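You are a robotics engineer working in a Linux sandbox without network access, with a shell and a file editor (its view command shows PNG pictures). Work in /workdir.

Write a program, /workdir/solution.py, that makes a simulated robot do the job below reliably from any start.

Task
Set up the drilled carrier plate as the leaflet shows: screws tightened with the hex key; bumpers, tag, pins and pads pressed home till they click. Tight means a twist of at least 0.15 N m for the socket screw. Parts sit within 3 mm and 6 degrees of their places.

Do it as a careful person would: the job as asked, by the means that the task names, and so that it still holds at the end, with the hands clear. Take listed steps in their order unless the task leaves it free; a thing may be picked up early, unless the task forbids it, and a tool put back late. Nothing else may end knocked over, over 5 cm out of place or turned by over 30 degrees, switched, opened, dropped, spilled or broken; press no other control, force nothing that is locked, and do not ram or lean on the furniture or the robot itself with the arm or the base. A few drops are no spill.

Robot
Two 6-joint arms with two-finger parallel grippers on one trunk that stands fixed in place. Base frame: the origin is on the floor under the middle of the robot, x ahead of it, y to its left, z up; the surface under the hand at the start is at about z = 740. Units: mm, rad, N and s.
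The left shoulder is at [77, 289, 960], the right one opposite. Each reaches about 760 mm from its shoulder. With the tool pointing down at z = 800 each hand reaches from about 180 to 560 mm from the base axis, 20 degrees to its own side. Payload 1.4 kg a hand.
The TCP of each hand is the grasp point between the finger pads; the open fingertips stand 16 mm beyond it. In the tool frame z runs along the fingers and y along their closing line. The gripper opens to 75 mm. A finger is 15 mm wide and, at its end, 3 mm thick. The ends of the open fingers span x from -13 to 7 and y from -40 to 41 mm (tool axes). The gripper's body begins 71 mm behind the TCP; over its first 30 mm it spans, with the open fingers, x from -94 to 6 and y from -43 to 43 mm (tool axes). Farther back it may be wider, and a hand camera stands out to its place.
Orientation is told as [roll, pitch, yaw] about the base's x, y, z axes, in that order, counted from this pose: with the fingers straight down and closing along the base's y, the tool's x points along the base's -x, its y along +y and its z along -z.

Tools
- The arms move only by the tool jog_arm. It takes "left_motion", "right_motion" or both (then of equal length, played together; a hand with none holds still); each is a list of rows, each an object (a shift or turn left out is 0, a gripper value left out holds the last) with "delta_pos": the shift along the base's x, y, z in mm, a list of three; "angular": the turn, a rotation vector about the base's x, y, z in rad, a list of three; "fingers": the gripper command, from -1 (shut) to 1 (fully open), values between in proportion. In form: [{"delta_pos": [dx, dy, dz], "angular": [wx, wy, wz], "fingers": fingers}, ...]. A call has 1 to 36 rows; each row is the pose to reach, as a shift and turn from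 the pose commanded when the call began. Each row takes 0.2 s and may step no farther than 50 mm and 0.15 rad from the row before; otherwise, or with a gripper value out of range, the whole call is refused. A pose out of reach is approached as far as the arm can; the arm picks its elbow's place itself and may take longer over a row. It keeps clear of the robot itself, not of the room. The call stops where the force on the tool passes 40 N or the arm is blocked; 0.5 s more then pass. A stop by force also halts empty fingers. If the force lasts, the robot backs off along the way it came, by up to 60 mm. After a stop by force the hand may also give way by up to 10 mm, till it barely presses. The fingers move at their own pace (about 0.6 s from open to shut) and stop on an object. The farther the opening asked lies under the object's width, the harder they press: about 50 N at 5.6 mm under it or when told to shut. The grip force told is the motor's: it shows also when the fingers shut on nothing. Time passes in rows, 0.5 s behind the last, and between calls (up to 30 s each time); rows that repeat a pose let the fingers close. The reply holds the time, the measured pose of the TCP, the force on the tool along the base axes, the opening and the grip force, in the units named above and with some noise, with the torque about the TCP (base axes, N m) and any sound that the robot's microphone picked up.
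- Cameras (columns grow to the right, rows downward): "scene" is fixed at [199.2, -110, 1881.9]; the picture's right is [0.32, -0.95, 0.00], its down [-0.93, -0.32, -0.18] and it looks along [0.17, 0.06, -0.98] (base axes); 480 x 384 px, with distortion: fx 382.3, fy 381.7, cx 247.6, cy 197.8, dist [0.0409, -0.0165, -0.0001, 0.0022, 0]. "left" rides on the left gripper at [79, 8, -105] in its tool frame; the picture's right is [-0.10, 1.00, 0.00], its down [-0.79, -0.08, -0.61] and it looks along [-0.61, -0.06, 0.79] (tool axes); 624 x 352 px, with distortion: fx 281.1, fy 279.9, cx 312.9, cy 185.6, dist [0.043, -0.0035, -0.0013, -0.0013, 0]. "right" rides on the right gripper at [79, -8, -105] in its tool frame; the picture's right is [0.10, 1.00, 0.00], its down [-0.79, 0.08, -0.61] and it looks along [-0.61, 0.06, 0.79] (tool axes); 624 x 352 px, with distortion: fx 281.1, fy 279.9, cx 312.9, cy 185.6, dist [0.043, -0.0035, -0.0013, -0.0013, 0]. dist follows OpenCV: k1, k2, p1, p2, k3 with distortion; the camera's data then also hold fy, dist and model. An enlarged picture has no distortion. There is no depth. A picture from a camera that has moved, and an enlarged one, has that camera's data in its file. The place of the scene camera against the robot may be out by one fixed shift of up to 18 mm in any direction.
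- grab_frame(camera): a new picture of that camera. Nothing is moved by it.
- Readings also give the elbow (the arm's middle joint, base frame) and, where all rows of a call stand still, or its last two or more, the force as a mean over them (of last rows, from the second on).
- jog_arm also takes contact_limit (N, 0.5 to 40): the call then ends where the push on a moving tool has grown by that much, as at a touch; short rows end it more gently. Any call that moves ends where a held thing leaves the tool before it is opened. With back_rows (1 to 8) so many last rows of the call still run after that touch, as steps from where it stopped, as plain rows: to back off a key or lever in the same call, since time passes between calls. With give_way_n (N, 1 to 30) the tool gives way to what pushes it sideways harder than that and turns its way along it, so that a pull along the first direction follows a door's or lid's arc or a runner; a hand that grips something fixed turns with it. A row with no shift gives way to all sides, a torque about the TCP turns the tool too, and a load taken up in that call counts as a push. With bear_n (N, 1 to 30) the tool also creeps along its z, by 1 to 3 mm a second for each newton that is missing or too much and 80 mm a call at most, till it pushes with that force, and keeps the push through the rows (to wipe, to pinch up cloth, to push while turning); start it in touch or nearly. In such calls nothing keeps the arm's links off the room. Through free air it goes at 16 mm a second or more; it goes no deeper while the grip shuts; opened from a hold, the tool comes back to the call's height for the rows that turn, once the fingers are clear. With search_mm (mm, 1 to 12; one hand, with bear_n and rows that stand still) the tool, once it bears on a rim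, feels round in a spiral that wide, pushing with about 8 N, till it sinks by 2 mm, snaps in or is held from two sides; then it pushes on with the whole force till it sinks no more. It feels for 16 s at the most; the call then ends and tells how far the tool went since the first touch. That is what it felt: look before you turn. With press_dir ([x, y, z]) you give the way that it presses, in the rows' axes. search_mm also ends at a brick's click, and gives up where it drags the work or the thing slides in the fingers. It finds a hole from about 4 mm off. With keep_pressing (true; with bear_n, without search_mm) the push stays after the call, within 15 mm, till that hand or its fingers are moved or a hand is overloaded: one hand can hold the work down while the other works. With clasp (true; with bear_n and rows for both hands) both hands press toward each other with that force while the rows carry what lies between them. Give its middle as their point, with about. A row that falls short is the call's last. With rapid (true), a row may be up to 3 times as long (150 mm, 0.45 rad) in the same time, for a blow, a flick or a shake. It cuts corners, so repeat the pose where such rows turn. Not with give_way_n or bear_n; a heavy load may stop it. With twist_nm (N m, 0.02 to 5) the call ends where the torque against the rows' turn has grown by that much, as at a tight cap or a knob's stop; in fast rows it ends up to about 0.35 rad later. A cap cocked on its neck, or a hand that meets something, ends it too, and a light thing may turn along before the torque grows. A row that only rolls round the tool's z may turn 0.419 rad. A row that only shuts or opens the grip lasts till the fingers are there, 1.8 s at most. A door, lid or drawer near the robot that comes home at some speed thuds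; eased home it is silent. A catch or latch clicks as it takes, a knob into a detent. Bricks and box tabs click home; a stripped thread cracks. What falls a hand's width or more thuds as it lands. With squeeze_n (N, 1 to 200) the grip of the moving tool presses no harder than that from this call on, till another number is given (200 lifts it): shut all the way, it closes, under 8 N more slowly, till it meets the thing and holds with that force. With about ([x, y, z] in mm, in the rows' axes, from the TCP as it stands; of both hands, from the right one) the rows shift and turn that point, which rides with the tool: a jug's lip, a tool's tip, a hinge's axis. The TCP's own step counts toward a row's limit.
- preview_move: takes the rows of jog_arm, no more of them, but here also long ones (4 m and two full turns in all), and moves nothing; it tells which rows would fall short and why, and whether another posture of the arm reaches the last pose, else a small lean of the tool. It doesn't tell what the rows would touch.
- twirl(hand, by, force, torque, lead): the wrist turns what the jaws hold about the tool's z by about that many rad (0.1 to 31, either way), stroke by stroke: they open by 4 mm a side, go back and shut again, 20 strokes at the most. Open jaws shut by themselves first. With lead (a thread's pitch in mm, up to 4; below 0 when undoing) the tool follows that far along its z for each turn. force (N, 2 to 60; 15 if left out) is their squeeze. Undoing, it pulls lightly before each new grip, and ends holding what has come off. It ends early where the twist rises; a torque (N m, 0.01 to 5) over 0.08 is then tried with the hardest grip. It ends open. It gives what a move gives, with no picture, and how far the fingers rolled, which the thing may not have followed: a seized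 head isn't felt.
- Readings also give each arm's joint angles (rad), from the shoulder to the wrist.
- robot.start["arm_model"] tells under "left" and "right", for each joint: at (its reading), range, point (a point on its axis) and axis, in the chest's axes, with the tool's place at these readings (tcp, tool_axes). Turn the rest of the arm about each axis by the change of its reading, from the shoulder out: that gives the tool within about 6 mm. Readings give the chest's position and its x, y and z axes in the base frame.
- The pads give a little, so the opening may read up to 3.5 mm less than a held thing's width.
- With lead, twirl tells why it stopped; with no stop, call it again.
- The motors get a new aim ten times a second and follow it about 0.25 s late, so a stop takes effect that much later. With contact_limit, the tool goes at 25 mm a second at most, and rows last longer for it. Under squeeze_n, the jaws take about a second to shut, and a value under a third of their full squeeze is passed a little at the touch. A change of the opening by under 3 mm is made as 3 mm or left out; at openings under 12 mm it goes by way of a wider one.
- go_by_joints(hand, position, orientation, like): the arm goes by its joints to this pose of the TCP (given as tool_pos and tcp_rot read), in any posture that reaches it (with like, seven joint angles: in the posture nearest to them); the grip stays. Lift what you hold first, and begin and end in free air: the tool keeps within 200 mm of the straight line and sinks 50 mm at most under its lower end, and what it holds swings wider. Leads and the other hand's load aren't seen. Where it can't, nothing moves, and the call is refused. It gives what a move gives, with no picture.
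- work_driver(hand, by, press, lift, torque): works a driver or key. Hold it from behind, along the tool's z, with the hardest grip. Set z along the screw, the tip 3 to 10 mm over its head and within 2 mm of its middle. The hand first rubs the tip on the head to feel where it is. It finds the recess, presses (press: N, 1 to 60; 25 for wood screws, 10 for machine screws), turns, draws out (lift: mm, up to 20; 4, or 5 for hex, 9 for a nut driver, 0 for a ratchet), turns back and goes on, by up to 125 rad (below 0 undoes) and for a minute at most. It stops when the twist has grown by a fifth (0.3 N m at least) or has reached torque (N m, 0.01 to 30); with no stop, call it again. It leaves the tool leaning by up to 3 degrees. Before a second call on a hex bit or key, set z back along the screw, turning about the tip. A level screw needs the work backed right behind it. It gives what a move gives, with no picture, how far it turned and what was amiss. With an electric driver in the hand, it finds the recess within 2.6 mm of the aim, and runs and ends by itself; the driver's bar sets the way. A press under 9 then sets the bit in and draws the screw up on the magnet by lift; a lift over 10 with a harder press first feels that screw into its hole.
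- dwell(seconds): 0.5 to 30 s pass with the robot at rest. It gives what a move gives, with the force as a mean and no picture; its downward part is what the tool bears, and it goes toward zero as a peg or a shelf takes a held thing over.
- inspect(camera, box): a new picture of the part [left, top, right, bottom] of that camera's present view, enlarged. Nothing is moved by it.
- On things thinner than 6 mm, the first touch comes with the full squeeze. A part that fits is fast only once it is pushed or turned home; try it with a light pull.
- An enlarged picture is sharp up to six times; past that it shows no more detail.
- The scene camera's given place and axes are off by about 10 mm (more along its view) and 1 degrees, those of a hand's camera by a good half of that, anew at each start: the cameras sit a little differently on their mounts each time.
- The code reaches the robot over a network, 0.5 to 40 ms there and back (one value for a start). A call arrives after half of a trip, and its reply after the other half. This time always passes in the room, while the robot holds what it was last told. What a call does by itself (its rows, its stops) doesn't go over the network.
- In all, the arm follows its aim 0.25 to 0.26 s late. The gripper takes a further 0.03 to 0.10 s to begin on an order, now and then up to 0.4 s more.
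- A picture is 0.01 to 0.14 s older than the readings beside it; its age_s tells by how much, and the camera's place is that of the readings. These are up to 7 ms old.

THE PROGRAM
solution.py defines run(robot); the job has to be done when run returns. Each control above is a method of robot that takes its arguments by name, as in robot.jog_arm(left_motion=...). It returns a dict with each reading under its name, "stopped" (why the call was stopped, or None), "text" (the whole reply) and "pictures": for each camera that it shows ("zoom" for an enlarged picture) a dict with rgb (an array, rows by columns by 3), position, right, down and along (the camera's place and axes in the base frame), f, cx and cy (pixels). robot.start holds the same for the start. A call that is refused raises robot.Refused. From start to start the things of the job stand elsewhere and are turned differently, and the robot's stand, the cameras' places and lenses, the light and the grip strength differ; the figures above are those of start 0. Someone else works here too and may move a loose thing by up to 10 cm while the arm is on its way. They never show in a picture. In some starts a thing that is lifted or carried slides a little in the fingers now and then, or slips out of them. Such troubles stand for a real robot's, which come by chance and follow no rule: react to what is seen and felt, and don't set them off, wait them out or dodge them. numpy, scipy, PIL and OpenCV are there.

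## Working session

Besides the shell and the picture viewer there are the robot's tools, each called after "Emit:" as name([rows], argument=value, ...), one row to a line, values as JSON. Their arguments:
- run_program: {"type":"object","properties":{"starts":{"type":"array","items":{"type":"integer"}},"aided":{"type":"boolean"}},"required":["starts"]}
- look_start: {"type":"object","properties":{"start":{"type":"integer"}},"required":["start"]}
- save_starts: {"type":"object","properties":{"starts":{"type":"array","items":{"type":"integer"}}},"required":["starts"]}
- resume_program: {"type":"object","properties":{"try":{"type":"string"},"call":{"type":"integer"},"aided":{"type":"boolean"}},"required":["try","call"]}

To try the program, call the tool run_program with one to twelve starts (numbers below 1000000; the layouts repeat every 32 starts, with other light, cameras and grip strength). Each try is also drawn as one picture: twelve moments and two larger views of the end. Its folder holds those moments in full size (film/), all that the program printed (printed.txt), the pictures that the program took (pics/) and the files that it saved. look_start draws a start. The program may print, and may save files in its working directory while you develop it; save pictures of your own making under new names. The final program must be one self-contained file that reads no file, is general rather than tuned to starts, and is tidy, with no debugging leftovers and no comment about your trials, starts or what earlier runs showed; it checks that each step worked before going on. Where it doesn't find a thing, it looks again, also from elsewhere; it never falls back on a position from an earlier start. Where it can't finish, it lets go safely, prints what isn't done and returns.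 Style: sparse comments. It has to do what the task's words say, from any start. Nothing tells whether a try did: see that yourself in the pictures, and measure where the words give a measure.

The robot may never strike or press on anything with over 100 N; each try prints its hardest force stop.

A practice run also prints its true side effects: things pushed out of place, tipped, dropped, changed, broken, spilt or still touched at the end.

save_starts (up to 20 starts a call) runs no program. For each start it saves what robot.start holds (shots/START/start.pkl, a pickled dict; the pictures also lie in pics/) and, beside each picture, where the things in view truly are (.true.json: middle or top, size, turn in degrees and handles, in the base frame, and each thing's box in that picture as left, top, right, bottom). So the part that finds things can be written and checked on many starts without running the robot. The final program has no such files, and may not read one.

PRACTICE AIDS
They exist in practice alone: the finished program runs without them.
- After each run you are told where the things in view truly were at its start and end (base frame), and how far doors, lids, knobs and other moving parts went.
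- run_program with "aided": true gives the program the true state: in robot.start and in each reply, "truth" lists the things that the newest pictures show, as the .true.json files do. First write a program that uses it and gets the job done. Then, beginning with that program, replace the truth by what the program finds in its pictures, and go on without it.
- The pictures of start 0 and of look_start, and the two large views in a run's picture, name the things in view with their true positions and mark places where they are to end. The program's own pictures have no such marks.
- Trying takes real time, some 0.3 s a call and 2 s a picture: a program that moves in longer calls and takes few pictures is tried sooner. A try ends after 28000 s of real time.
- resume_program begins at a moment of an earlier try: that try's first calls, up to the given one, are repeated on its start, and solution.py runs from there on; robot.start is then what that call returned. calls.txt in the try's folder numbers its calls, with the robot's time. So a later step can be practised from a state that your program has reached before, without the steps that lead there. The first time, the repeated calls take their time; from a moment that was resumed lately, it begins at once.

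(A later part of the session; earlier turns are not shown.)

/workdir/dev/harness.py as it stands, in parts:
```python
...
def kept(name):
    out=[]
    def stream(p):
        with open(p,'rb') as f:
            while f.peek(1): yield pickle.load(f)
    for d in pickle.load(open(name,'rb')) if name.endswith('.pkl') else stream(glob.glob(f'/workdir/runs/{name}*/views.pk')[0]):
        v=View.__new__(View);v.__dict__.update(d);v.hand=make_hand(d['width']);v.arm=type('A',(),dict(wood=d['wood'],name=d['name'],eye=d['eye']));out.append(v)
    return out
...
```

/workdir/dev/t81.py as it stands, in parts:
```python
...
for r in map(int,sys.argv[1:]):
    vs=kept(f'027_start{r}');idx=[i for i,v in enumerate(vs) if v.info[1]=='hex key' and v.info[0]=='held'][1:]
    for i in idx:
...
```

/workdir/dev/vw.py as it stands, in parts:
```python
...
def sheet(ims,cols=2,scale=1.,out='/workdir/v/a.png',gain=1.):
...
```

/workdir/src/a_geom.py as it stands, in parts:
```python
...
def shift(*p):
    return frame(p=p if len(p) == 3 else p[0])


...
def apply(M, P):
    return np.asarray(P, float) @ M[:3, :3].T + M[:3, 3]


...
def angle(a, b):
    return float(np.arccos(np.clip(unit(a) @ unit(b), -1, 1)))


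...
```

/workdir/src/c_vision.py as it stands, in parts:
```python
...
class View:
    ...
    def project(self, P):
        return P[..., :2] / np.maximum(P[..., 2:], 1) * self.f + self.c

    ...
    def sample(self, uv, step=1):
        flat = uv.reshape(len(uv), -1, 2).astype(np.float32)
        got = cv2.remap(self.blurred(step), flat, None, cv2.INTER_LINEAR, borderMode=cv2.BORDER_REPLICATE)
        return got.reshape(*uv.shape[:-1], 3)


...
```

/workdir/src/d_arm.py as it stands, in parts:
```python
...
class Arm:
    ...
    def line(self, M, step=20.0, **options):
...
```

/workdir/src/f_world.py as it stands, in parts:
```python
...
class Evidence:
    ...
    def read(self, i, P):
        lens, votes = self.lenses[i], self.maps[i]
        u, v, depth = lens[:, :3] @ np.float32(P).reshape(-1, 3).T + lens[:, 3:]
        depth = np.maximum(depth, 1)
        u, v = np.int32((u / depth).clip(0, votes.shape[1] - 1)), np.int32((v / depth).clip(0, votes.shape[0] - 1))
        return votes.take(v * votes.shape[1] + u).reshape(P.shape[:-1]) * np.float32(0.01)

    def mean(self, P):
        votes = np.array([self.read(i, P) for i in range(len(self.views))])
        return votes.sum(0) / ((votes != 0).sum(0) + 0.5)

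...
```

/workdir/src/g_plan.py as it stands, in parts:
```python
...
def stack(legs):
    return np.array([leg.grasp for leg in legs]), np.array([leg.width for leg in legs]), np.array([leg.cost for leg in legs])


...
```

```bash
cd /workdir; for s in 92 68; do echo == $s; awk '/^key /{f=1} /^CK screws/{f=0} f' runs/027_start$s/log.txt | grep "^tighten\|^touch\|^turn \|^out\|^key \|^settled" | sed 's/  */ /g' | cut -c1-125 | head -64; done
```

```text
== 92
key left 38.97
tighten [231.98 65. ]
settled [-0.95 -1.12 7.99]
touch [-0.81 0.35 4.59]
turn 217.09 [-1.09 -0.05 3.92] [0. 0. 4.59] [0.04 0.02 0.02] [-0.5 -0.8 4.3] 
turn 202.19 [-2.11 1.16 3.89] [-0.85 0.78 3.92] [ 0.03 -0.01 0.02] [ 0.3 -0.9 4.2] 
turn 187.29 [-2.35 1.45 4.11] [ 0.11 -1.3 3.89] [0.1 0.07 0.11] [ 1.8 -2.2 4.7] 
turn 175.39 [-2.67 1.91 3.71] [0.88 1.15 4.11] [0.05 0.01 0.01] [ 0.5 -0.4 4.1] 
turn 160.5 [-3.09 2.29 3.35] [-1.58 -0.28 3.71] [0.05 0.03 0.02] [1.2 0.2 4. ] 
turn 145.6 [-2.39 3.11 3.41] [ 1.48 -0.94 3.35] [ 0.03 -0.01 0.06] [-3.4 1.3 3.7] 
turn 131.5 [-2.46 3.15 3.32] [-0.49 1.83 3.41] [0.02 0. 0.03] [-2.9 1.1 5.1] 
turn 131.93 [-3.75 3.52 4.07] [-1.97 2.52 5.82] [ 0. -0.03 0.02] [ 0.1 0.7 -2.2] 
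turn 132.21 [ 2.69 1.14 12.67] [-3. 2.82 6.57] [ 0.02 -0.03 0. ] [ 0. -0.5 -0.8] 
out [-0.89 -0.3 11.72]
settled [ 0.03 -1.91 6.16]
touch [-1.76 -1.86 4.4 ]
turn 217.09 [-0.65 1.07 4.01] [0. 0. 4.4] [ 0.01 -0.01 -0.02] [ 0.3 -0.3 3.3] 
turn 202.19 [-1.93 0.13 4.06] [-0.85 0.78 4.01] [-0.01 -0.1 0.05] [ 0. -0.3 2.3] 
turn 187.65 [-0.19 -0.53 -0.29] [ 0.11 -1.3 4.06] [ 0. -0.17 0.06] [ 2.4 -1.6 0.4] 
turn 173.54 [-0.64 -0.97 -1.17] [-0.15 -0.43 -0.29] [-0.03 0.03 0.1 ] [ 1.4 -1. 2.7] 
turn 161.2 [-0.67 -0.55 -1.32] [-0.51 -0.78 -1.17] [0.09 0.19 0.31] [ 1.2 -2.2 4. ] 
turn 158.12 [-0.73 -0.71 -1.3 ] [-0.54 -0.44 -1.32] [0.12 0.23 0.33] [ 1.6 -1.8 3.2] 
turn 161.55 [-0.48 0.25 -0.61] [-0.58 -0.57 1.2 ] [-0.04 -0.03 0.03] [ 0. 0.8 -1.5] 
turn 161.98 [-0.55 0.3 1.26] [-0.38 0.2 1.89] [-0.01 0.02 0.01] [-0.7 0.2 -1.4] 
turn 162.13 [ 9.64 -5.19 15.33] [-0.44 0.24 3.76] [0.02 0.02 0. ] [ 0.9 -0.2 -0.2] 
out [ 0.64 -1.72 13.19]
tighten [180. 80.]
settled [0.58 0.89 7.32]
touch [-0.07 0.46 3.89]
turn 165.1 [-0.76 -0.81 1.84] [0. 0. 3.89] [-0.01 -0.03 0.05] [ 0.9 -1.5 3.3] 
turn 150.56 [-0.72 -0.01 1.67] [-0.85 0.78 1.84] [-0.01 -0.03 0. ] [ 0.7 -2. 3.4] 
turn 135.66 [-1.03 0.18 -2.27] [ 0.11 -1.3 1.67] [-0.08 -0.12 0.01] [-0.5 1.1 1.6] 
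turn 120.76 [-0.56 0.28 -1.6 ] [-0.83 0.14 -2.27] [-0.04 -0.04 0.08] [-0.9 0.5 3.2] 
turn 107.54 [-0.42 0.34 -1.93] [-0.45 0.22 -1.6 ] [-0.02 -0.02 0.04] [-1.5 0.9 4.2] 
turn 92.65 [-1.45 -0.34 -2.2 ] [-0.33 0.28 -1.93] [0.01 0.01 0.03] [-1. 1.2 5. ] 
turn 80.0 [ 0.29 0.6 -2.19] [-1.16 -0.27 -2.2 ] [-0.03 -0.06 0.05] [-5.7 4. 1.8] 
turn 80.72 [0.39 0.03 0.08] [0.23 0.48 0.31] [-0.02 0.02 -0.06] [-0.7 0.5 -1.3] 
turn 79.86 [ 2.19 -3.73 6.32] [0.31 0.02 2.58] [ 0.01 -0.01 0.02] [-0.8 -0.1 -1. ] 
out [ 1.56 0.49 12.73]
settled [-0.32 0.56 7.42]
touch [-1.19 0.86 3.7 ]
turn 130.69 [-0.43 -2.1 3.63] [0. 0. 3.7] [-0.05 -0.03 0. ] [0.3 0.3 3. ] 
turn 115.79 [-0.9 -2.14 3.72] [-0.85 0.78 3.63] [-0.02 0.03 0.03] [ 0.8 -0.9 4.5] 
turn 100.9 [-0.8 -1.85 3.77] [ 0.11 -1.3 3.72] [-0.06 0.01 0.02] [-2. 0.2 2.4] 
turn 86.0 [ 0.67 -1.9 2.63] [0.88 1.15 3.77] [-0.09 -0.03 0.01] [-1.3 0.5 2.2] 
turn 80.0 [ 0.75 -1.95 2.7 ] [-1.58 -0.28 2.63] [-0.04 -0.03 0.01] [-1.9 0.9 2.8] 
turn 80.14 [-0.65 -2.41 3.79] [ 0.6 -1.56 5.2 ] [-0.01 0.01 0.01] [ 2.1 -1.5 0.2] 
turn 80.29 [ 2.55 -5.3 12.63] [-0.52 -1.93 6.29] [-0.07 0.01 0. ] [-2.7 2. -0.9] 
out [ 0.42 -0.34 11.41]
settled [0.53 0.13 7.43]
touch [-0.59 0.68 3.16]
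turn 165.1 [-0.1 -1.18 2.94] [0. 0. 3.16] [-0.07 -0.04 0.1 ] [-3.3 3.3 2.6] 
turn 152.76 [-0.93 -2.21 3.36] [-0.85 0.78 2.94] [ 0.09 0.11 -0.02] [ 2.3 -3.9 5.1] 
turn 137.87 [-1.09 -1.95 2.87] [ 0.11 -1.3 3.36] [ 0.01 -0.02 0.04] [-0.9 0.8 4.1] 
turn 122.97 [-1.79 -1.97 2.99] [0.88 1.15 2.87] [-0.13 -0.07 -0.03] [-0.5 1.1 3.3] 
turn 108.07 [-2.4 -2.51 3.13] [-1.58 -0.28 2.99] [-0.04 -0.06 0.03] [-1.7 0.2 2.9] 
turn 93.17 [-2.28 -2.78 3.1 ] [ 1.48 -0.94 3.13] [ 0. -0.01 -0.02] [-1.7 0.8 3. ] 
turn 80.0 [-2.75 -2.85 3.36] [-0.49 1.83 3.1 ] [-0.11 -0.01 -0.02] [-0.8 0.3 2.7] 
turn 79.71 [-2.86 -2.44 5.85] [-2.2 -2.28 5.86] [-0.03 0.04 -0.05] [-1.2 1.6 -1.6] 
out [-1.19 -1.21 10.69]
settled [ 0.58 -0.19 6.89]
touch [-0.01 -0.03 2.71]
turn 165.1 [-1.22 -0.65 2.81] [0. 0. 2.71] [-0.02 -0.02 0. ] [ 1. -0.3 3.5] 
turn 150.21 [-1.85 -1.01 2.53] [-0.85 0.78 2.81] [ 0.01 0.04 -0.01] [ 0.1 -1.9 4. ] 
== 68
key left 38.97
tighten [231.98 65. ]
settled [0.27 1.36 6.83]
touch [0.36 0.89 3.02]
turn 217.09 [ 0.63 -0.92 2.99] [0. 0. 3.02] [0.02 0.02 0.03] [ 1.3 -0.8 4.1] 
turn 202.19 [ 0.57 -0.54 3.07] [-0.85 0.78 2.99] [ 0.02 -0.02 -0.01] [ 1. -1.4 4. ] 
turn 187.29 [-0.1 -1.05 2.79] [ 0.11 -1.3 3.07] [0.02 0.05 0.04] [-2.2 1. 5. ] 
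turn 172.4 [ 0.44 -0.54 2.86] [0.88 1.15 2.79] [-0.02 0.02 0.04] [ 0.2 -1.3 3.9] 
turn 157.5 [-0.14 -0.59 2.66] [-1.58 -0.28 2.86] [-0.01 -0.04 0. ] [0. 0.2 2.2] 
turn 142.6 [ 0.55 -1.25 2.95] [ 1.48 -0.94 2.66] [-0.02 -0.01 0.03] [-0.6 0. 3.4] 
turn 127.71 [ 0.12 -0.19 2.79] [-0.49 1.83 2.95] [-0.08 -0.08 0.02] [-0.2 -0.4 2.1] 
turn 127.99 [ 0.67 -1.45 4.49] [ 0.09 -0.15 5.29] [-0.02 -0.06 -0.04] [ 1.3 0.4 -1.1] 
turn 127.42 [ 4.17 -3.22 10.54] [ 0.53 -1.16 6.99] [ 0. -0.01 0.02] [-0.1 -0.7 -0.8] 
out [-0.16 0.42 10.52]
settled [1.37 1.08 7.28]
touch [1.2 0.23 2.86]
turn 217.09 [-0.45 -1.52 2.71] [0. 0. 2.86] [ 0.03 0. -0.01] [ 1. -0.5 3.1] 
turn 202.19 [-0.5 -1.03 3.1 ] [-0.85 0.78 2.71] [-0.02 -0.02 0. ] [ 0.5 -0.8 3.3] 
turn 187.29 [-0.56 -1.26 2.72] [ 0.11 -1.3 3.1 ] [0. 0.02 0.02] [ 0.7 -1. 3.2] 
turn 172.4 [-0.22 -1.57 2.67] [0.88 1.15 2.72] [-0.03 0.01 0.04] [ 0.6 -0.7 4.8] 
turn 157.5 [-0.71 -2.2 2.49] [-1.58 -0.28 2.67] [-0.01 0. -0.04] [ 0.7 -0.6 4. ] 
turn 142.6 [-0.48 -1.43 2.4 ] [ 1.48 -0.94 2.49] [-0.03 -0.01 0.03] [-1.4 0. 3.5] 
turn 127.71 [-0.04 -0.85 2.37] [-0.49 1.83 2.4 ] [-0.03 -0.05 0.04] [-0.2 0. 2.9] 
turn 128.28 [0.45 1.21 3.77] [-0.03 -0.68 4.87] [ 0.01 -0.03 -0.05] [-0.7 1. -1.5] 
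turn 127.56 [ 5.72 -2.51 11.77] [0.36 0.97 6.27] [ 0. -0.01 0.02] [ 0. -0.5 -1.4] 
out [-0.1 1.04 10.59]
settled [ 0.23 -0.19 7.08]
touch [0.17 0.07 2.88]
turn 217.09 [ 0.04 -1.1 2.65] [0. 0. 2.88] [ 0.04 0.01 -0.03] [ 0.7 -1.5 4.1] 
turn 202.19 [-0.21 -1.21 2.75] [-0.85 0.78 2.65] [0. 0. 0.01] [ 0.9 -0.3 3.8] 
turn 187.29 [ 0.34 -0.92 2.93] [ 0.11 -1.3 2.75] [-0.01 -0.03 0.01] [ 0. -0.4 3.6] 
turn 172.4 [ 0.51 -1.06 2.82] [0.88 1.15 2.93] [-0.05 0. 0.02] [ 1.2 -0.9 3.3] 
turn 157.5 [ 0.03 -0.71 2.57] [-1.58 -0.28 2.82] [-0.01 0.01 0.03] [-0.5 -0.6 3.8] 
turn 142.6 [ 0.68 -1.5 2.69] [ 1.48 -0.94 2.57] [-0.04 0.01 0. ] [-0.8 -0.1 3.4] 
turn 127.71 [ 0.27 -0.41 2.82] [-0.49 1.83 2.69] [-0.04 -0.05 0. ] [-0.5 -0.7 2.7] 
turn 127.71 [-0.01 0.94 5.18] [ 0.22 -0.32 5.32] [-0.01 0.01 0. ] [ 1.1 -0.2 -1.6] 
turn 127.71 [ 4.36 -0.45 12.94] [-0.01 0.75 7.68] [-0.01 -0.01 -0.01] [ 0.7 -0.3 -1. ] 
out [ 0.17 1.11 13.2 ]
settled [-0.28 0.43 7.06]
touch [ 0.2 -0.17 3. ]
turn 217.09 [-0.35 -1.16 2.83] [0. 0. 3.] [ 0.03 -0.02 0. ] [ 0.7 -1.1 3.7] 
turn 202.19 [ 0.03 -0.73 2.99] [-0.85 0.78 2.83] [ 0.01 -0.02 0.01] [ 0.6 -0.2 3.9] 
turn 187.29 [ 0.28 -1.06 2.65] [ 0.11 -1.3 2.99] [0. 0.01 0.03] [ 1. -0.9 3.8] 
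turn 172.4 [ 0.73 -0.71 2.52] [0.88 1.15 2.65] [-0.02 0.02 0.04] [ 0. -0.8 3.7] 
turn 157.5 [ 0.24 -1.07 2.59] [-1.58 -0.28 2.52] [-0.01 -0.06 0.04] [ 1. -0.2 3.1] 
turn 142.6 [ 1.23 -1.23 2.49] [ 1.48 -0.94 2.59] [-0.02 0.01 -0.01] [-0.9 0.1 3.4] 
turn 127.71 [ 0.87 -0.47 2.7 ] [-0.49 1.83 2.49] [-0.06 -0.01 0.03] [-0.1 -1. 2.5] 
turn 128.14 [-0.22 -2.45 4.09] [ 0.7 -0.38 5.2 ] [ 0. -0.01 -0.05] [-0.2 0.9 -1.9] 
turn 127.42 [ 4.24 -5.2 10.84] [-0.18 -1.96 6.59] [ 0.01 -0.01 0. ] [ 0.7 0.3 -0.6] 
out [ 0.38 -0.24 11.48]
settled [-0.29 -0.06 6.76]
touch [-0.31 -0.94 2.8 ]
turn 217.09 [-1.09 -0.21 2.35] [0. 0. 2.8] [ 0.04 -0.01 -0.01] [ 0.6 -1. 4.3] 
turn 202.19 [-0.4 0.2 2.63] [-0.85 0.78 2.35] [ 0.02 -0.04 0.05] [ 1. -0.7 3.8] 
turn 187.65 [ 0.06 -0.4 2.5 ] [ 0.11 -1.3 2.63] [0.02 0.01 0.04] [ 0.6 -1.4 4.1] 
turn 172.75 [ 0.43 -0.36 2.38] [0.88 1.15 2.5 ] [-0.02 0.02 0. ] [-0.5 -0.2 4.4] 
turn 157.85 [ 0.31 -1.36 2.42] [-1.58 -0.28 2.38] [-0.02 -0.02 0.03] [ 0. -0.5 3.9] 
turn 142.96 [ 1.11 -1.17 2.25] [ 1.48 -0.94 2.42] [-0.03 0. 0.04] [-0.8 0.3 3.6] 
turn 128.06 [ 0.62 -0.02 2.3 ] [-0.49 1.83 2.25] [-0.06 -0.09 0.03] [-1. -0.1 2.9] 
turn 128.49 [1.17 0.83 6.1 ] [ 0.5 -0.02 4.8 ] [0.01 0.01 0.03] [ 0.2 0.3 -0.1] 
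out [-0.06 0.94 10.11]
settled [-0.29 0.3 7.68]
touch [-0.16 -0.77 2.7 ]
turn 217.09 [-0.03 -0.93 2.73] [0. 0. 2.7] [ 0.02 -0.02 0.05] [ 0.5 -0.8 3.2] 
```

```bash
cd /workdir/dev; cat > t83.py <<'E'
import sys,re,glob
def nums(l): return [float(x) for x in re.findall(r'-?\d+\.?\d*',l)]
for f in sorted(glob.glob('/workdir/runs/027*/log.txt')):
    L=open(f).read().split('\n');i=next((i for i,l in enumerate(L) if l.startswith('key ')),None)
    if i is None: continue
    cur=[];t=None
    for l in L[i:]:
        if l.startswith('CK screws'): break
        if l.startswith('touch'): t=nums(l);cur=[]
        if l.startswith('turn '): cur.append(nums(l))
        if l.startswith('out ') and cur:
            k=int(min(range(len(cur)),key=lambda j:cur[j][0]))+1
            if min(c[3] for c in cur[:k])<1.3 and t[2]>-3: print(f.split('/')[3][-2:],f'{cur[0][0]:.0f}',f'{t[2]:.1f} |',' '.join(f'{c[3]:.1f}'+('*' if c[9]>.17 else '') for c in cur[:k]))
            cur=[]
E
python t83.py
```

```text
65 215 3.5 | 3.5 3.6 3.5 -1.2 -1.3 -1.2 -1.4 -1.0 -1.1* -1.0* -0.8 -1.0* -1.1*
65 140 4.4 | 2.0 2.1 -1.6 -1.5
65 140 3.1 | 1.4 -1.2 -1.3 -1.4 -1.7 0.2
65 140 3.0 | 1.8 1.4 -1.8 -0.8
65 140 4.5 | 2.1 2.0 -1.5 -1.4 0.1 5.8
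65 140 1.7 | 1.6 1.7 -1.9 -1.9
65 140 1.0 | 0.2 0.2* 0.2* 0.3* 0.3*
67 37 1.5 | -4.6 -4.8 -5.2 -5.0 -4.9 -4.9 -4.8 -4.8 -4.9 -4.8 -4.2 -1.1 4.0 12.0
67 6 3.0 | -3.5 -4.0 -3.8 -4.1 -4.1 -4.0 -3.9 -3.9 -3.6 -2.9 4.7
67 6 1.6 | -4.7 -5.0 -4.8 -4.8 -4.8 -4.8 -5.1 -4.8 -4.5 1.2
67 6 2.9 | -5.0 -5.1 -5.3 -5.2 -5.0 -5.0 -4.7 -5.0 -4.4
68 217 1.3 | -0.9 -2.5 -2.6* -2.6* -2.9*
68 165 2.6 | -1.4 -1.4 -1.6 -1.2 -1.5 -1.6 -1.3* -1.5*
68 136 4.0 | 4.1 3.3 2.9 -0.3 -0.3 -0.1 0.4
68 136 3.1 | -1.8* -1.3*
73 220 3.2 | 3.2 2.8 3.4 3.2 3.1 -1.5 -1.4* -1.4* -1.4*
73 180 1.7 | -2.0 -2.0* -2.1* -2.2*
74 232 3.2 | 3.4 3.1 -0.5 -0.4 -0.7 -0.5* -0.7* -0.6* -0.5*
74 200 4.5 | 4.5 4.6 0.8 0.7 0.7 0.7 0.4 0.6 0.8 0.6 0.6 0.6* 0.8* 0.7*
75 227 4.6 | 4.6 4.6 4.4 4.2 4.0 4.3 -0.4 -0.5* 0.1* -0.0* 0.1*
75 170 6.8 | 1.6 -1.9 -2.0 -2.0* -1.8* -1.9*
78 45 3.3 | 3.3 2.9 2.7 2.8 2.9 2.8 -2.0 -2.1* -2.0* -1.8*
78 -5 3.2 | 2.5 2.6 2.3 2.2 -2.2 -2.0 -1.9* -1.5* -1.2*
80 232 2.7 | 2.3 2.2 -1.1 -1.6 -1.4 -1.3 -1.2 -1.4 -1.3* -1.3* -1.4*
80 195 3.3 | 3.7 2.9 3.0 2.6 2.7 -1.9 -1.8* -1.8* -2.1*
85 225 3.8 | 3.6 3.7 3.3 3.1 3.1 3.0 -2.0 -1.7 -1.3* -1.5* -1.6* -1.5*
85 170 2.7 | -1.1 -1.1 -1.4 -1.2 -1.5 -0.6 -0.8*
85 147 3.5 | -1.1* -0.9* -0.9*
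92 217 4.4 | 4.0 4.1 -0.3 -1.2 -1.3* -1.3*
92 165 3.9 | 1.8 1.7 -2.3 -1.6 -1.9 -2.2 -2.2 0.1 6.3
92 165 1.7 | -2.0 -1.9* -1.9* -2.0*
94 42 2.6 | 2.4 2.4 -2.5 -2.4 -2.5* -2.5* -2.6* -2.5*
94 0 4.3 | 2.2 2.0 1.9 1.6 0.4 -2.6 -2.4* -2.5*
```

```bash
cd /workdir/dev; export OMP_NUM_THREADS=1 OPENBLAS_NUM_THREADS=1; cat > t84.py <<'E'
from harness import *
ims=[]
for r in map(int,sys.argv[1:]):
    vs=kept(f'027_start{r}');idx=[i for i,v in enumerate(vs) if v.info[0]=='screw']
    for i in (idx[len(idx)//3],idx[-1]):
        v=vs[i];M=v.info[2]
        u=v.project(apply(inv(v.pose)@M,(0,0,33))).astype(int);im=(255*np.clip(v.rgb/140.,0,1)**.7).astype('u1')
        im=np.pad(im,((100,100),(100,100),(0,0)),mode='edge')[u[1]:u[1]+200,u[0]:u[0]+200].copy()
        cv2.putText(im,f'{r}:{i}',(2,14),0,.5,(255,255,0));ims.append(im)
sheet(ims,6,1)
E
python t84.py 92 80 94 68 78 85 74 65 67 90 73 75
```

```text
(no output)
```

View /workdir/v/a.png

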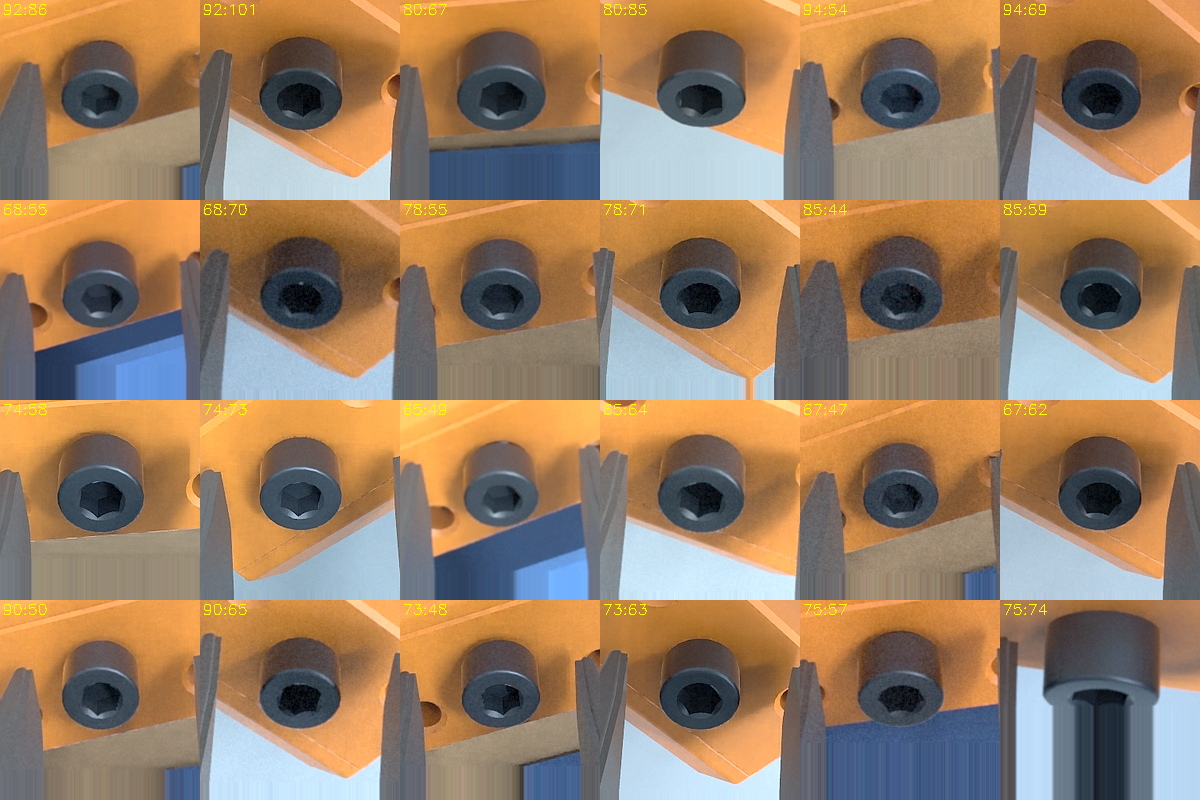

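```bash
cd /workdir/dev; export OMP_NUM_THREADS=1 OPENBLAS_NUM_THREADS=1; grep -n "def make_screw" -A10 ../src/b_shapes.py; grep -n "^SCREW" ../src/b_shapes.py; sed -n 1,200p ../src/b_shapes.py | grep -n "def \|^class"; sed -n 1,58p ../src/c_vision.py | grep -n "class View" -A22; grep -n "def note" -A22 harness.py
```

```text
302:SCREW = Kind('screw', 'black', 2, make_part([(3.2, 0), (3.9, 0.8), (3.9, 25), (6.5, 25), (6.5, 32.6), (6.1, 33)], (33, 3.8, 0.5, 0)),
4:def planes(points):
9:def prism(outline, z0, z1):
13:def box(x0, x1, y0, y1, z0, z1):
17:class Shape:
20:    def __init__(self):
24:    def add_solid(self, points):
32:    def add_edge(self, P, along, face1, face2, weight=1.0, dark=0):
36:    def add_line(self, a, b, face1, face2, gap=2.0, weight=1.0, dark=0):
41:    def add_mark(self, outline, z, gap=1.5, weight=1.0, dark=0):
46:    def add_ring(self, x, y, z, r, face1=(0, 1), face2=(0, 1), weight=1.0, dark=0):
51:    def add_bore(self, x, y, z, r, chamfer=1.0):
57:    def add_block(self, points, gap=2.0):
68:    def add_rounded(self, half, r, middle):
74:    def add_lathe(self, profile, x=0.0, y=0.0):
87:    def add_shape(self, other, M):
97:    def edges(self, eye):
121:    def hides(self, eye, P, grow):
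136:    def distance(self, P):
139:    def surface(self, gap):
151:    def skin(self):
194:def make_plate():
44:class View:
45-    """One picture, freed of distortion; camera axes are right, down, along."""
46-
47-    def __init__(self, pic):
48-        self.rgb = np.ascontiguousarray(pic['rgb'])
49-        self.size = np.array(self.rgb.shape[1::-1])
50-        K = np.array([[pic['f'], 0, pic['cx'] - 0.5], [0, pic.get('fy', pic['f']), pic['cy'] - 0.5], [0, 0, 1]])
51-        self.lens = K, np.array(pic.get('dist', np.zeros(5)), float)
52-        if self.lens[1].any():
53-            K = cv2.getOptimalNewCameraMatrix(*self.lens, self.size, 0)[0]
54-            where = cv2.initUndistortRectifyMap(*self.lens, None, K, self.size, cv2.CV_32FC2)
55-            self.rgb = cv2.remap(self.rgb, *where, cv2.INTER_CUBIC, borderMode=cv2.BORDER_REPLICATE)
56-        self.f, self.c = np.diag(K)[:2], K[:2, 2]
57-        self.told = frame(Rotation.from_matrix(np.c_[pic['right'], pic['down'], pic['along']]).as_matrix(), pic['position'])
58-
```

```bash
cd /workdir/dev; export OMP_NUM_THREADS=1 OPENBLAS_NUM_THREADS=1; sed -n 17,135p ../src/b_shapes.py; grep -n "def make_part" -A14 ../src/b_shapes.py
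cat > t85.py <<'E'
from harness import *
def socket_turn(view,top,depth=0.3):
    a=np.arange(120)*np.pi/60;r=np.linspace(2.95,3.45,6)
    P=np.stack([np.outer(r,np.cos(a)),np.outer(r,np.sin(a)),np.full((6,120),-depth)],-1)
    g=np.log(view.sample(view.project(apply(inv(view.pose)@top,P))).mean((0,2))+8)
    F=np.fft.rfft(g)
    return np.angle(-F[6].conj())/6,abs(F[6])/np.sqrt(np.mean(abs(F[[4,5,7,8,9]])**2))
ims=[];conf=[]
for r in map(int,sys.argv[1:]):
    vs=kept(f'027_start{r}');idx=[i for i,v in enumerate(vs) if v.info[0]=='screw']
    conf+=[socket_turn(vs[i],vs[i].info[2]@shift(0,0,33))[1] for i in idx]
    for i in (idx[len(idx)//3],idx[-2]):
        v=vs[i];M=v.info[2]@shift(0,0,33);t,c=socket_turn(v,M)
        u=v.project(apply(inv(v.pose),M[:3,3])).astype(int);im=(255*np.clip(v.rgb/140.,0,1)**.7).astype('u1')
        im=cv2.resize(np.pad(im,((50,50),(50,50),(0,0)),mode='edge')[u[1]:u[1]+100,u[0]:u[0]+100],None,fx=2,fy=2,interpolation=cv2.INTER_CUBIC)
        for k in range(6):
            p=[((v.project(apply(inv(v.pose)@M,rz(t+k*np.pi/3)@EX*q))-u+50.25)*2).astype(int) for q in (4,5.5)]
            cv2.line(im,tuple(p[0]),tuple(p[1]),(255,255,0),1)
        cv2.putText(im,f'{r}:{i} {c:.1f}',(2,14),0,.5,(255,255,0));ims.append(im)
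sheet(ims,6,1);print(np.percentile(conf,[1,5,25,50,75]))
E
python t85.py 92 80 94 68 78 85 74 65 67 90 73 75
```

```text
class Shape:
    """A rigid thing: convex solids for hiding and collisions, sampled edges for fitting to pictures."""

    def __init__(self):
        self.hulls, self.solids, self.walls, self.cores = [], [], [], []
        self.rows, self.sunk = np.zeros((0, 14)), 0.35

    def add_solid(self, points):
        self.hulls.append(np.asarray(points, float))
        self.solids.append(planes(points))
        corners = np.vstack(self.hulls)
        self.middle = (corners.min(0) + corners.max(0)) / 2
        self.radius = norm(corners - self.middle, axis=1).max()
        return self

    def add_edge(self, P, along, face1, face2, weight=1.0, dark=0):
        one = np.ones((len(P), 1))
        self.rows = np.vstack([self.rows, np.hstack([P, one * along, one * face1, one * face2, one * weight, one * dark])])

    def add_line(self, a, b, face1, face2, gap=2.0, weight=1.0, dark=0):
        a, b = np.array(a, float), np.array(b, float)
        n = max(1, round(norm(b - a) / gap))
        self.add_edge(a + ((np.arange(n) + 0.5) / n)[:, None] * (b - a), unit(b - a), face1, face2, weight, dark)

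    def add_mark(self, outline, z, gap=1.5, weight=1.0, dark=0):
        """A closed outline on an upward face; with dark, its left side is the darker one."""
        for a, b in zip(outline, np.roll(outline, -1, 0)):
            self.add_line((*a, z), (*b, z), EZ, EZ, gap, weight, dark)

    def add_ring(self, x, y, z, r, face1=(0, 1), face2=(0, 1), weight=1.0, dark=0):
        out = np.c_[circle(0, 0, 1, max(14, int(3.5 * r))), np.zeros(max(14, int(3.5 * r)))]
        self.add_edge(r * out + (x, y, z), np.cross(EZ, out), face1[0] * out + face1[1] * EZ,
                      face2[0] * out + face2[1] * EZ, weight, dark)

    def add_bore(self, x, y, z, r, chamfer=1.0):
        self.add_ring(x, y, z, r + chamfer, (0, 1), (-0.7, 0.7), 0.8)
        self.add_ring(x, y, z - chamfer, r, (-0.7, 0.7), (-1, 0), 1.5, 1)
        self.sunk = chamfer + 0.2
        return self

    def add_block(self, points, gap=2.0):
        self.add_solid(points)
        points, faces = self.hulls[-1], self.solids[-1]
        on = abs(points @ faces[:, :3].T + faces[:, 3]) < 0.05
        for i in range(len(faces)):
            for j in range(i):
                ends = points[on[:, i] & on[:, j]]
                if len(ends) == 2 and norm(ends[0] - ends[1]) > 3:
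                    self.add_line(*ends, faces[i, :3], faces[j, :3], gap)
        return self

    def add_rounded(self, half, r, middle):
        """A block whose edges are rounded with radius r."""
        x, y, z = np.array(half) - r
        self.cores.append((Shape().add_block(box(-x, x, -y, y, -z, z) + middle, 1.5), r))
        return self.add_solid(np.vstack([box(-x, x, -y, y, -z, z) for x, y, z in half - 0.7 * r * (1 - np.eye(3))]) + middle)

    def add_lathe(self, profile, x=0.0, y=0.0):
        """A turned solid; the profile runs as (radius, z) from bottom to top."""
        pts = np.array([(0, profile[0][1]), *profile, (0, profile[-1][1])], float)
        faces = unit(np.diff(pts, axis=0)[:, ::-1] * (1, -1))
        for i in range(1, len(pts) - 1):
            (r0, z0), (r1, z1) = pts[i], pts[i + 1]
            inner = faces[i - 1, 0] * faces[i, 1] < faces[i - 1, 1] * faces[i, 0]
            self.add_ring(x, y, z0, r0, faces[i - 1], faces[i], 0.4 if inner else 1.0)
            if z1 - z0 > 2.5:
                self.walls.append((x, y, r0, z0, r1, z1))
                self.add_solid(np.vstack([np.c_[circle(x, y, r, 12), np.full(12, z)] for r, z in pts[i:i + 2]]))
        return self

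    def add_shape(self, other, M):
        """Join an upright shape at pose M to this one."""
        rows = other.rows.copy()
        rows[:, :12] = (rows[:, :12].reshape(-1, 3) @ M[:3, :3].T).reshape(-1, 12) + np.r_[M[:3, 3], np.zeros(9)]
        self.rows, self.sunk = np.vstack([self.rows, rows]), max(self.sunk, other.sunk)
        self.walls += [(*apply(M, (x, y, 0))[:2], r0, z0 + M[2, 3], r1, z1 + M[2, 3]) for x, y, r0, z0, r1, z1 in other.walls]
        for hull in other.hulls:
            self.add_solid(apply(M, hull))
        return self

    def edges(self, eye):
        """Edge samples that face the eye: point, direction, outward direction if on the outline, weight, dark side."""
        P, along, f1, f2 = (self.rows[:, i:i + 3] for i in (0, 3, 6, 9))
        ray = unit(eye - P)
        a, b = (f1 * ray).sum(1) > 0.04, (f2 * ray).sum(1) > 0.04
        crease = a & b & (abs(f1 - f2).sum(1) > 0.01)
        out = [np.c_[P, along, (f1 + f2) * (a ^ b)[:, None], self.rows[:, 12] * np.where(crease, 0.45, 1), self.rows[:, 13]][a | b]]
        for core, r in self.cores:
            rows = core.edges(eye)
            across = unit(np.cross(rows[:, 3:6], eye - rows[:, :3]))
            rows[:, :3] += r * across * np.sign((across * rows[:, 6:9]).sum(1, keepdims=True))
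            out.append(rows[rows[:, 6:9].any(1)])
        for x, y, r0, z0, r1, z1 in self.walls:
            e = eye - (x, y, z0)
            c = (r0 + e[2] * (r1 - r0) / (z1 - z0)) / max(norm(e[:2]), 1e-6)
            if abs(c) < 0.98:
                n = max(2, round((z1 - z0) / 1.7))
                t = ((np.arange(n) + 0.5) / n)[:, None]
                for side in (-1, 1):
                    u = rz(heading(e) + side * np.arccos(c))[:, 0]
                    d = (r1 - r0) * u + (z1 - z0) * EZ
                    out.append(np.c_[(x, y, z0) + r0 * u + t * d, np.tile(np.r_[unit(d), u, 1, 0], (n, 1))])
        return np.vstack(out)

    def hides(self, eye, P, grow):
        """Which points are hidden from the eye by this shape, grown by so much."""
        d = P - eye
        t = np.clip((self.middle - eye) @ d.T / (d * d).sum(1), 0, 1)
        near = np.flatnonzero(norm(eye + t[:, None] * d - self.middle, axis=1) < self.radius + 2 * abs(grow))
        hidden = np.zeros(len(P), bool)
        if len(near):
            for eq in self.solids:
                slope = d[near] @ eq[:, :3].T
                cross = (grow - eq[:, :3] @ eye - eq[:, 3]) / np.where(abs(slope) < 1e-9, 1e-9, slope)
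                enter = np.where(slope < -1e-9, cross, 0).max(1)
                leave = np.where(slope >= -1e-9, cross, 1).min(1)
                hidden[near] |= (enter > 0.12) & (enter < np.minimum(leave, 1))
        return hidden

214:def make_part(profile, *rings):
215-    part = Shape().add_lathe(profile)
216-    for z, r, weight, dark in rings:
217-        part.add_ring(0, 0, z, r, weight=weight, dark=dark)
218-    return part
219-
220-
221-def make_post(h):
222-    return make_part([(5, 0), (5.9, 1), (5.9, 14.5), (10, 14.5), (10, h - 9), (9, h - 8), (4, h - 8), (3.9, h)])
223-
224-
225-def make_pin(stub, body, nose):
226-    return make_part([(stub - 1, 0), (stub, 1.2), (stub, 14.5), (body, 14.5), (body, 54), (body - 1, 55), (nose, 55),
227-                      (nose, 80), (0.47 * nose, 90)])
228-
[0.65 0.99 1.63 2.13 2.61]
```

View /workdir/v/a.png

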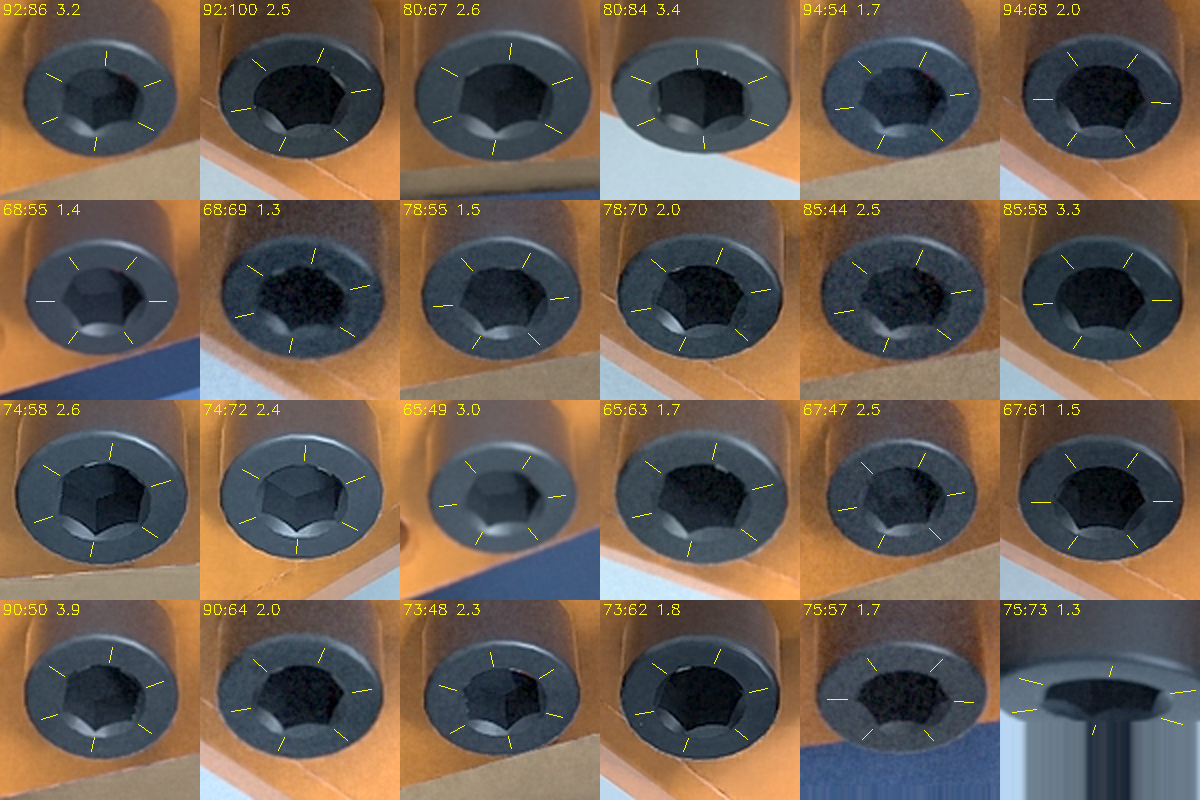

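```bash
cd /workdir/dev; export OMP_NUM_THREADS=1 OPENBLAS_NUM_THREADS=1; cat > t86.py <<'E'
from harness import *
import re
def socket_turn(view,top,depth=0.3):
    a=np.arange(120)*np.pi/60;r=np.linspace(2.95,3.45,6)
    P=np.stack([np.outer(r,np.cos(a)),np.outer(r,np.sin(a)),np.full((6,120),-depth)],-1)
    g=np.log(view.sample(view.project(apply(inv(view.pose)@top,P))).mean((0,2))+8)
    F=np.fft.rfft(g)
    return np.angle(-F[6].conj())/6,abs(F[6])/np.sqrt(np.mean(abs(F[[4,5,7,8,9]])**2))
def nums(l): return [float(x) for x in re.findall(r'-?\d+\.?\d*',l)]
for r in map(int,sys.argv[1:]):
    vs=kept(f'027_start{r}');idx=[i for i,v in enumerate(vs) if v.info[0]=='screw']
    last=[i for i,j in zip(idx,idx[1:]+[None]) if j is None or norm((vs[i].info[2]-vs[j].info[2])[:3,3])>50]
    A=[np.degrees(socket_turn(vs[i],vs[i].info[2]@shift(0,0,33))[0])%60 for i in last]
    L=open(f'/workdir/runs/027_start{r}/log.txt').read().split('\n');i=next(i for i,l in enumerate(L) if l.startswith('key '))
    out=[];seen=True
    for l in L[i:]:
        if l.startswith('CK screws'): break
        if l.startswith('tighten'): seen=False;n=0
        if l.startswith('touch'): prev=None;n=n+1 if not seen else 0
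        if l.startswith('turn ') and not seen:
            c=nums(l)
            if c[3]<1: seen=True;out.append(f'try{n} {c[0]%60:.0f}..{(c[0]+15)%60:.0f}')
    print(r,np.round(A),out)
E
python t86.py 92 80 94 68 78 85 74 65 73 75
```

```text
92 [32. 11.] ['try2 8..23', 'try1 16..31']
80 [24.  0.] ['try1 22..37', 'try1 2..17']
94 [ 0. 51.] ['try8 12..27', 'try11 1..16']
68 [28. 44.] ['try9 37..52', 'try1 45..0']
78 [34. 38.] ['try1 17..32', 'try2 57..12']
85 [45. 57.] ['try1 16..31', 'try1 50..5']
74 [28. 47.] ['try1 22..37', 'try1 50..5']
65 [42. 47.] ['try1 50..5', 'try1 51..6']
73 [24. 51.] ['try7 25..40', 'try2 0..15']
75 [32. 43.] ['try1 18..33', 'try1 35..50']
```

```bash
cd /workdir; grep -h -i "out of reach" runs/027_start7[34]/*.txt | cut -c1-420 | sort | uniq | head -8; grep -n "painted" src/*.py; grep -n "KEY" src/f_world.py src/h_moves.py src/g_plan.py | cut -c1-200
```

```text
1000 jog_arm 1647.0 w12.2 c139 {'right_motion': 27} right hand out of reach, approached as far as the arm can: row 25 (row 25: the arm would meet the robot's body; short by 9.0 mm and 0.0 rad)
1027 jog_arm 1690.8 w4.7 c144 {'right_motion': 6} right hand out of reach, approached as far as the arm can: row 2 (row 2: the arm would meet the robot's body; short by 8.0 mm and 0.017 rad)
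1036 jog_arm 1558.3 w6.9 c124 {'right_motion': 6} right hand out of reach, approached as far as the arm can: row 4 (row 4: the arm would meet the robot's body; short by 4.0 mm and 0.017 rad) | heard: snap
1802 jog_arm 3228.6 w3.3 c293 {'right_motion': 20} right hand out of reach, approached as far as the arm can: row 16 (row 16: the arm would meet the robot's body; short by 10.0 mm and 0.087 rad) | stops so far: 1 | stopped in row 16 (right hand): the arm was blocked (arm near the robot's body); the commanded pose is now the measured one
1851 jog_arm 3334.4 w1.6 c301 {'right_motion': 17} right hand out of reach, approached as far as the arm can: row 6 (row 6: the arm would meet the robot's body; short by 4.0 mm and 0.0 rad) | stops so far: 1
1904 jog_arm 3471.9 w1.6 c311 {'right_motion': 17} right hand out of reach, approached as far as the arm can: row 6 (row 6: the arm would meet the robot's body; short by 6.0 mm and 0.0 rad) | stops so far: 1
1957 jog_arm 3595.2 w1.9 c321 {'right_motion': 17} right hand out of reach, approached as far as the arm can: row 6 (row 6: the arm would meet the robot's body; short by 6.0 mm and 0.0 rad) | stops so far: 1
983 jog_arm 1608.0 w3.8 c135 {'right_motion': 6} right hand out of reach, approached as far as the arm can: row 1 (row 1: the arm would meet the robot's body; short by 4.0 mm and 0.017 rad)
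src/b_shapes.py:283:        self.name, self.colour, self.count, self.shape, self.painted = name, colour, count, shape, shape
src/b_shapes.py:300:KEY.painted = Shape().add_solid(KEY.shape.hulls[-1])
src/f_world.py:60:        middles, normals = kind.painted.skin
src/f_world.py:212:                if best and best.area > 0.1 * min(len(views), 3) * norm(best.kind.painted.skin[1], axis=1).sum():
src/i_hands.py:26:    middles, normals = kind.painted.skin
src/f_world.py:129:        return any(norm((hole - point)[:2]) < 18 for hole in (holes if kind is not KEY else [thing.middle() for thing in self.all(BLOCK)]))
src/f_world.py:139:            if thing.kind in (LEAFLET, KEY) or thing.kind.colour == colour or {thing.kind.colour, colour} == {'black', 'steel'}:
src/f_world.py:183:        if best and kind.stub > 12 and kind is not KEY and best.gain < 0.7 * best.area:
src/f_world.py:203:        heights = (8, 57) if KEY in kinds else (5, 16)
src/f_world.py:251:        return [kind for kind in (KEY, *PARTS) for _ in range(kind.count - len(self.all(kind)))]
src/f_world.py:259:            doubtful += self.in_rack(views, kind) if kind.stub and kind is not KEY else []
src/g_plan.py:105:         KEY: ((72, KEY_LENGTH - 22, KEY_LENGTH, (KEY_LENGTH - 11,)), (16, KEY_LENGTH - 22, KEY_LENGTH, (KEY_LENGTH - 11,)))}
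src/g_plan.py:396:        super().__init__(world, 'the key block', KEY, 0, 0, BLOCK.height - KEY.stub, KEY.stub, heading(local[:3, 0]))
```

```bash
cd /workdir; sed -n 1,78p src/h_moves.py
```

```text
# ---------------------------------------------------------------- moving about and looking round

# Rings of viewpoints round an arm's base: radius, height, outward tilt and bearings.
SWEEPS = (((290, 950, -0.28, (0.5, 0.05, -0.4, -0.85)), (430, 950, 0.12, (-0.8, -0.4, 0, 0.4))),
          ((300, 935, -0.15, (0, -0.3, -0.6, -0.9)), (370, 990, 0.2, (-0.75, -0.5, -0.25))),
          ((360, 925, -0.05, (-0.3, -0.55, -0.8)), (310, 930, 0.1, (-0.7, -0.4, -0.1))))


def parked(arm):
    return arm.solve(arm.aimed(285, 1005, 0.6 * np.sign(arm.base[1]), 0.13))


def is_parked(arm):
    return abs(arm.goal - parked(arm)).max() < 0.1


def perch(arm, room, cloud, M, extra):
    """Poses that lead up from M until the hand is clear of everything, and then so many steps up and inward."""
    path = [M]
    while len(path) < 40:
        clear = room.lack(M[None], cloud, 3)[0] <= 0
        if clear and not extra:
            break
        extra -= clear
        inward = unit((arm.base - M[:3, 3]) * (1, 1, 0))
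        for pull in range(8 * (clear or len(path) > 8), 60, 4):
            up = shift(10 * EZ + pull * inward) @ M
            if joint_slack(arm.rough(up)) > 0.08 and room.lack(up[None], cloud)[0] <= max(0, room.lack(M[None], cloud)[0]):
                break
        else:
            break
        M = up
        path.append(M)
    return path


def hand_distance(tools, cloud, other):
    """How near the cloud comes, in any of these tool poses, to the other hand and what it holds."""
    P = np.vstack([apply(inv(other.pose()) @ M, cloud[0][::3]) for M in tools])
    least = other.hand().distance(P * other.mirror).min()
    return min(least, other.held.shape.distance(apply(inv(other.grip), P)).min()) if other.held else least


def free_path(arm, room, cloud, start, end, other=None):
    """Joint angles for a way between two poses that keeps clear of the room, and of the other hand if given."""
    def clear(a, b):
        poses = np.array([arm.pose(q) for q in np.linspace(a, b, int(abs(a - b).max() / 0.05) + 3)])
        lack = room.lack(poses, cloud, 3)
        return lack.max() <= max(-8, lack[0], lack[-1]) and (not other or hand_distance(poses, cloud, other) >= apart)

    apart = other and min(25, 0.7 * hand_distance([start, end], cloud, other))
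    for extra in (0,) if other else (2, 5, 9, 14):
        up, down = ([arm.solve(M) for M in perch(arm, room, cloud, pose, extra)] for pose in (start, end))
        middle = arm.solve(arm.aimed(300, 1000, (up[-1][0] + down[-1][0]) / 2, 0.1, (up[-1][5] + down[-1][5]) / -2))
        if clear(up[-1], down[-1]):
            return up[1:] + down[::-1]
        if extra > 2 and clear(up[-1], middle) and clear(middle, down[-1]):
            return up[1:] + [middle] + down[::-1]
    rng = np.random.default_rng(0)
    for spread in np.linspace(0.1, 0.6, 80):
        middle = np.where(rng.random(6) < 0.5, up[-1], down[-1]) + spread * rng.standard_normal(6) * (0.6, 0.5, 0.5, 1, 1, 1)
        if joint_slack(middle) > 0.1 and clear(up[-1], middle) and clear(middle, down[-1]):
            return up[1:] + [middle] + down[::-1]
    raise Trouble('there is no free way for the arm')


class Worker:
    """Both arms, and what they know of the bench."""

    def __init__(self, robot):
        self.link = Link(robot)
        self.arms = [Arm(self.link, name) for name in BASES]
        self.world, self.rng = None, np.random.default_rng(0)

    def other(self, arm):
        return self.arms[arm is self.arms[0]]
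```

```bash
cd /workdir; grep -n "def note" -A24 dev/harness.py | cut -c1-220; grep -n "land" dev/harness.py | cut -c1-260; grep -m3 "^land" runs/027_start73/log.txt | cut -c1-260; ls runs/027_start73 | head -20
```

```text
calls.txt
film
film.png
log.txt
pics
printed.txt
solution.py
views.pk
```

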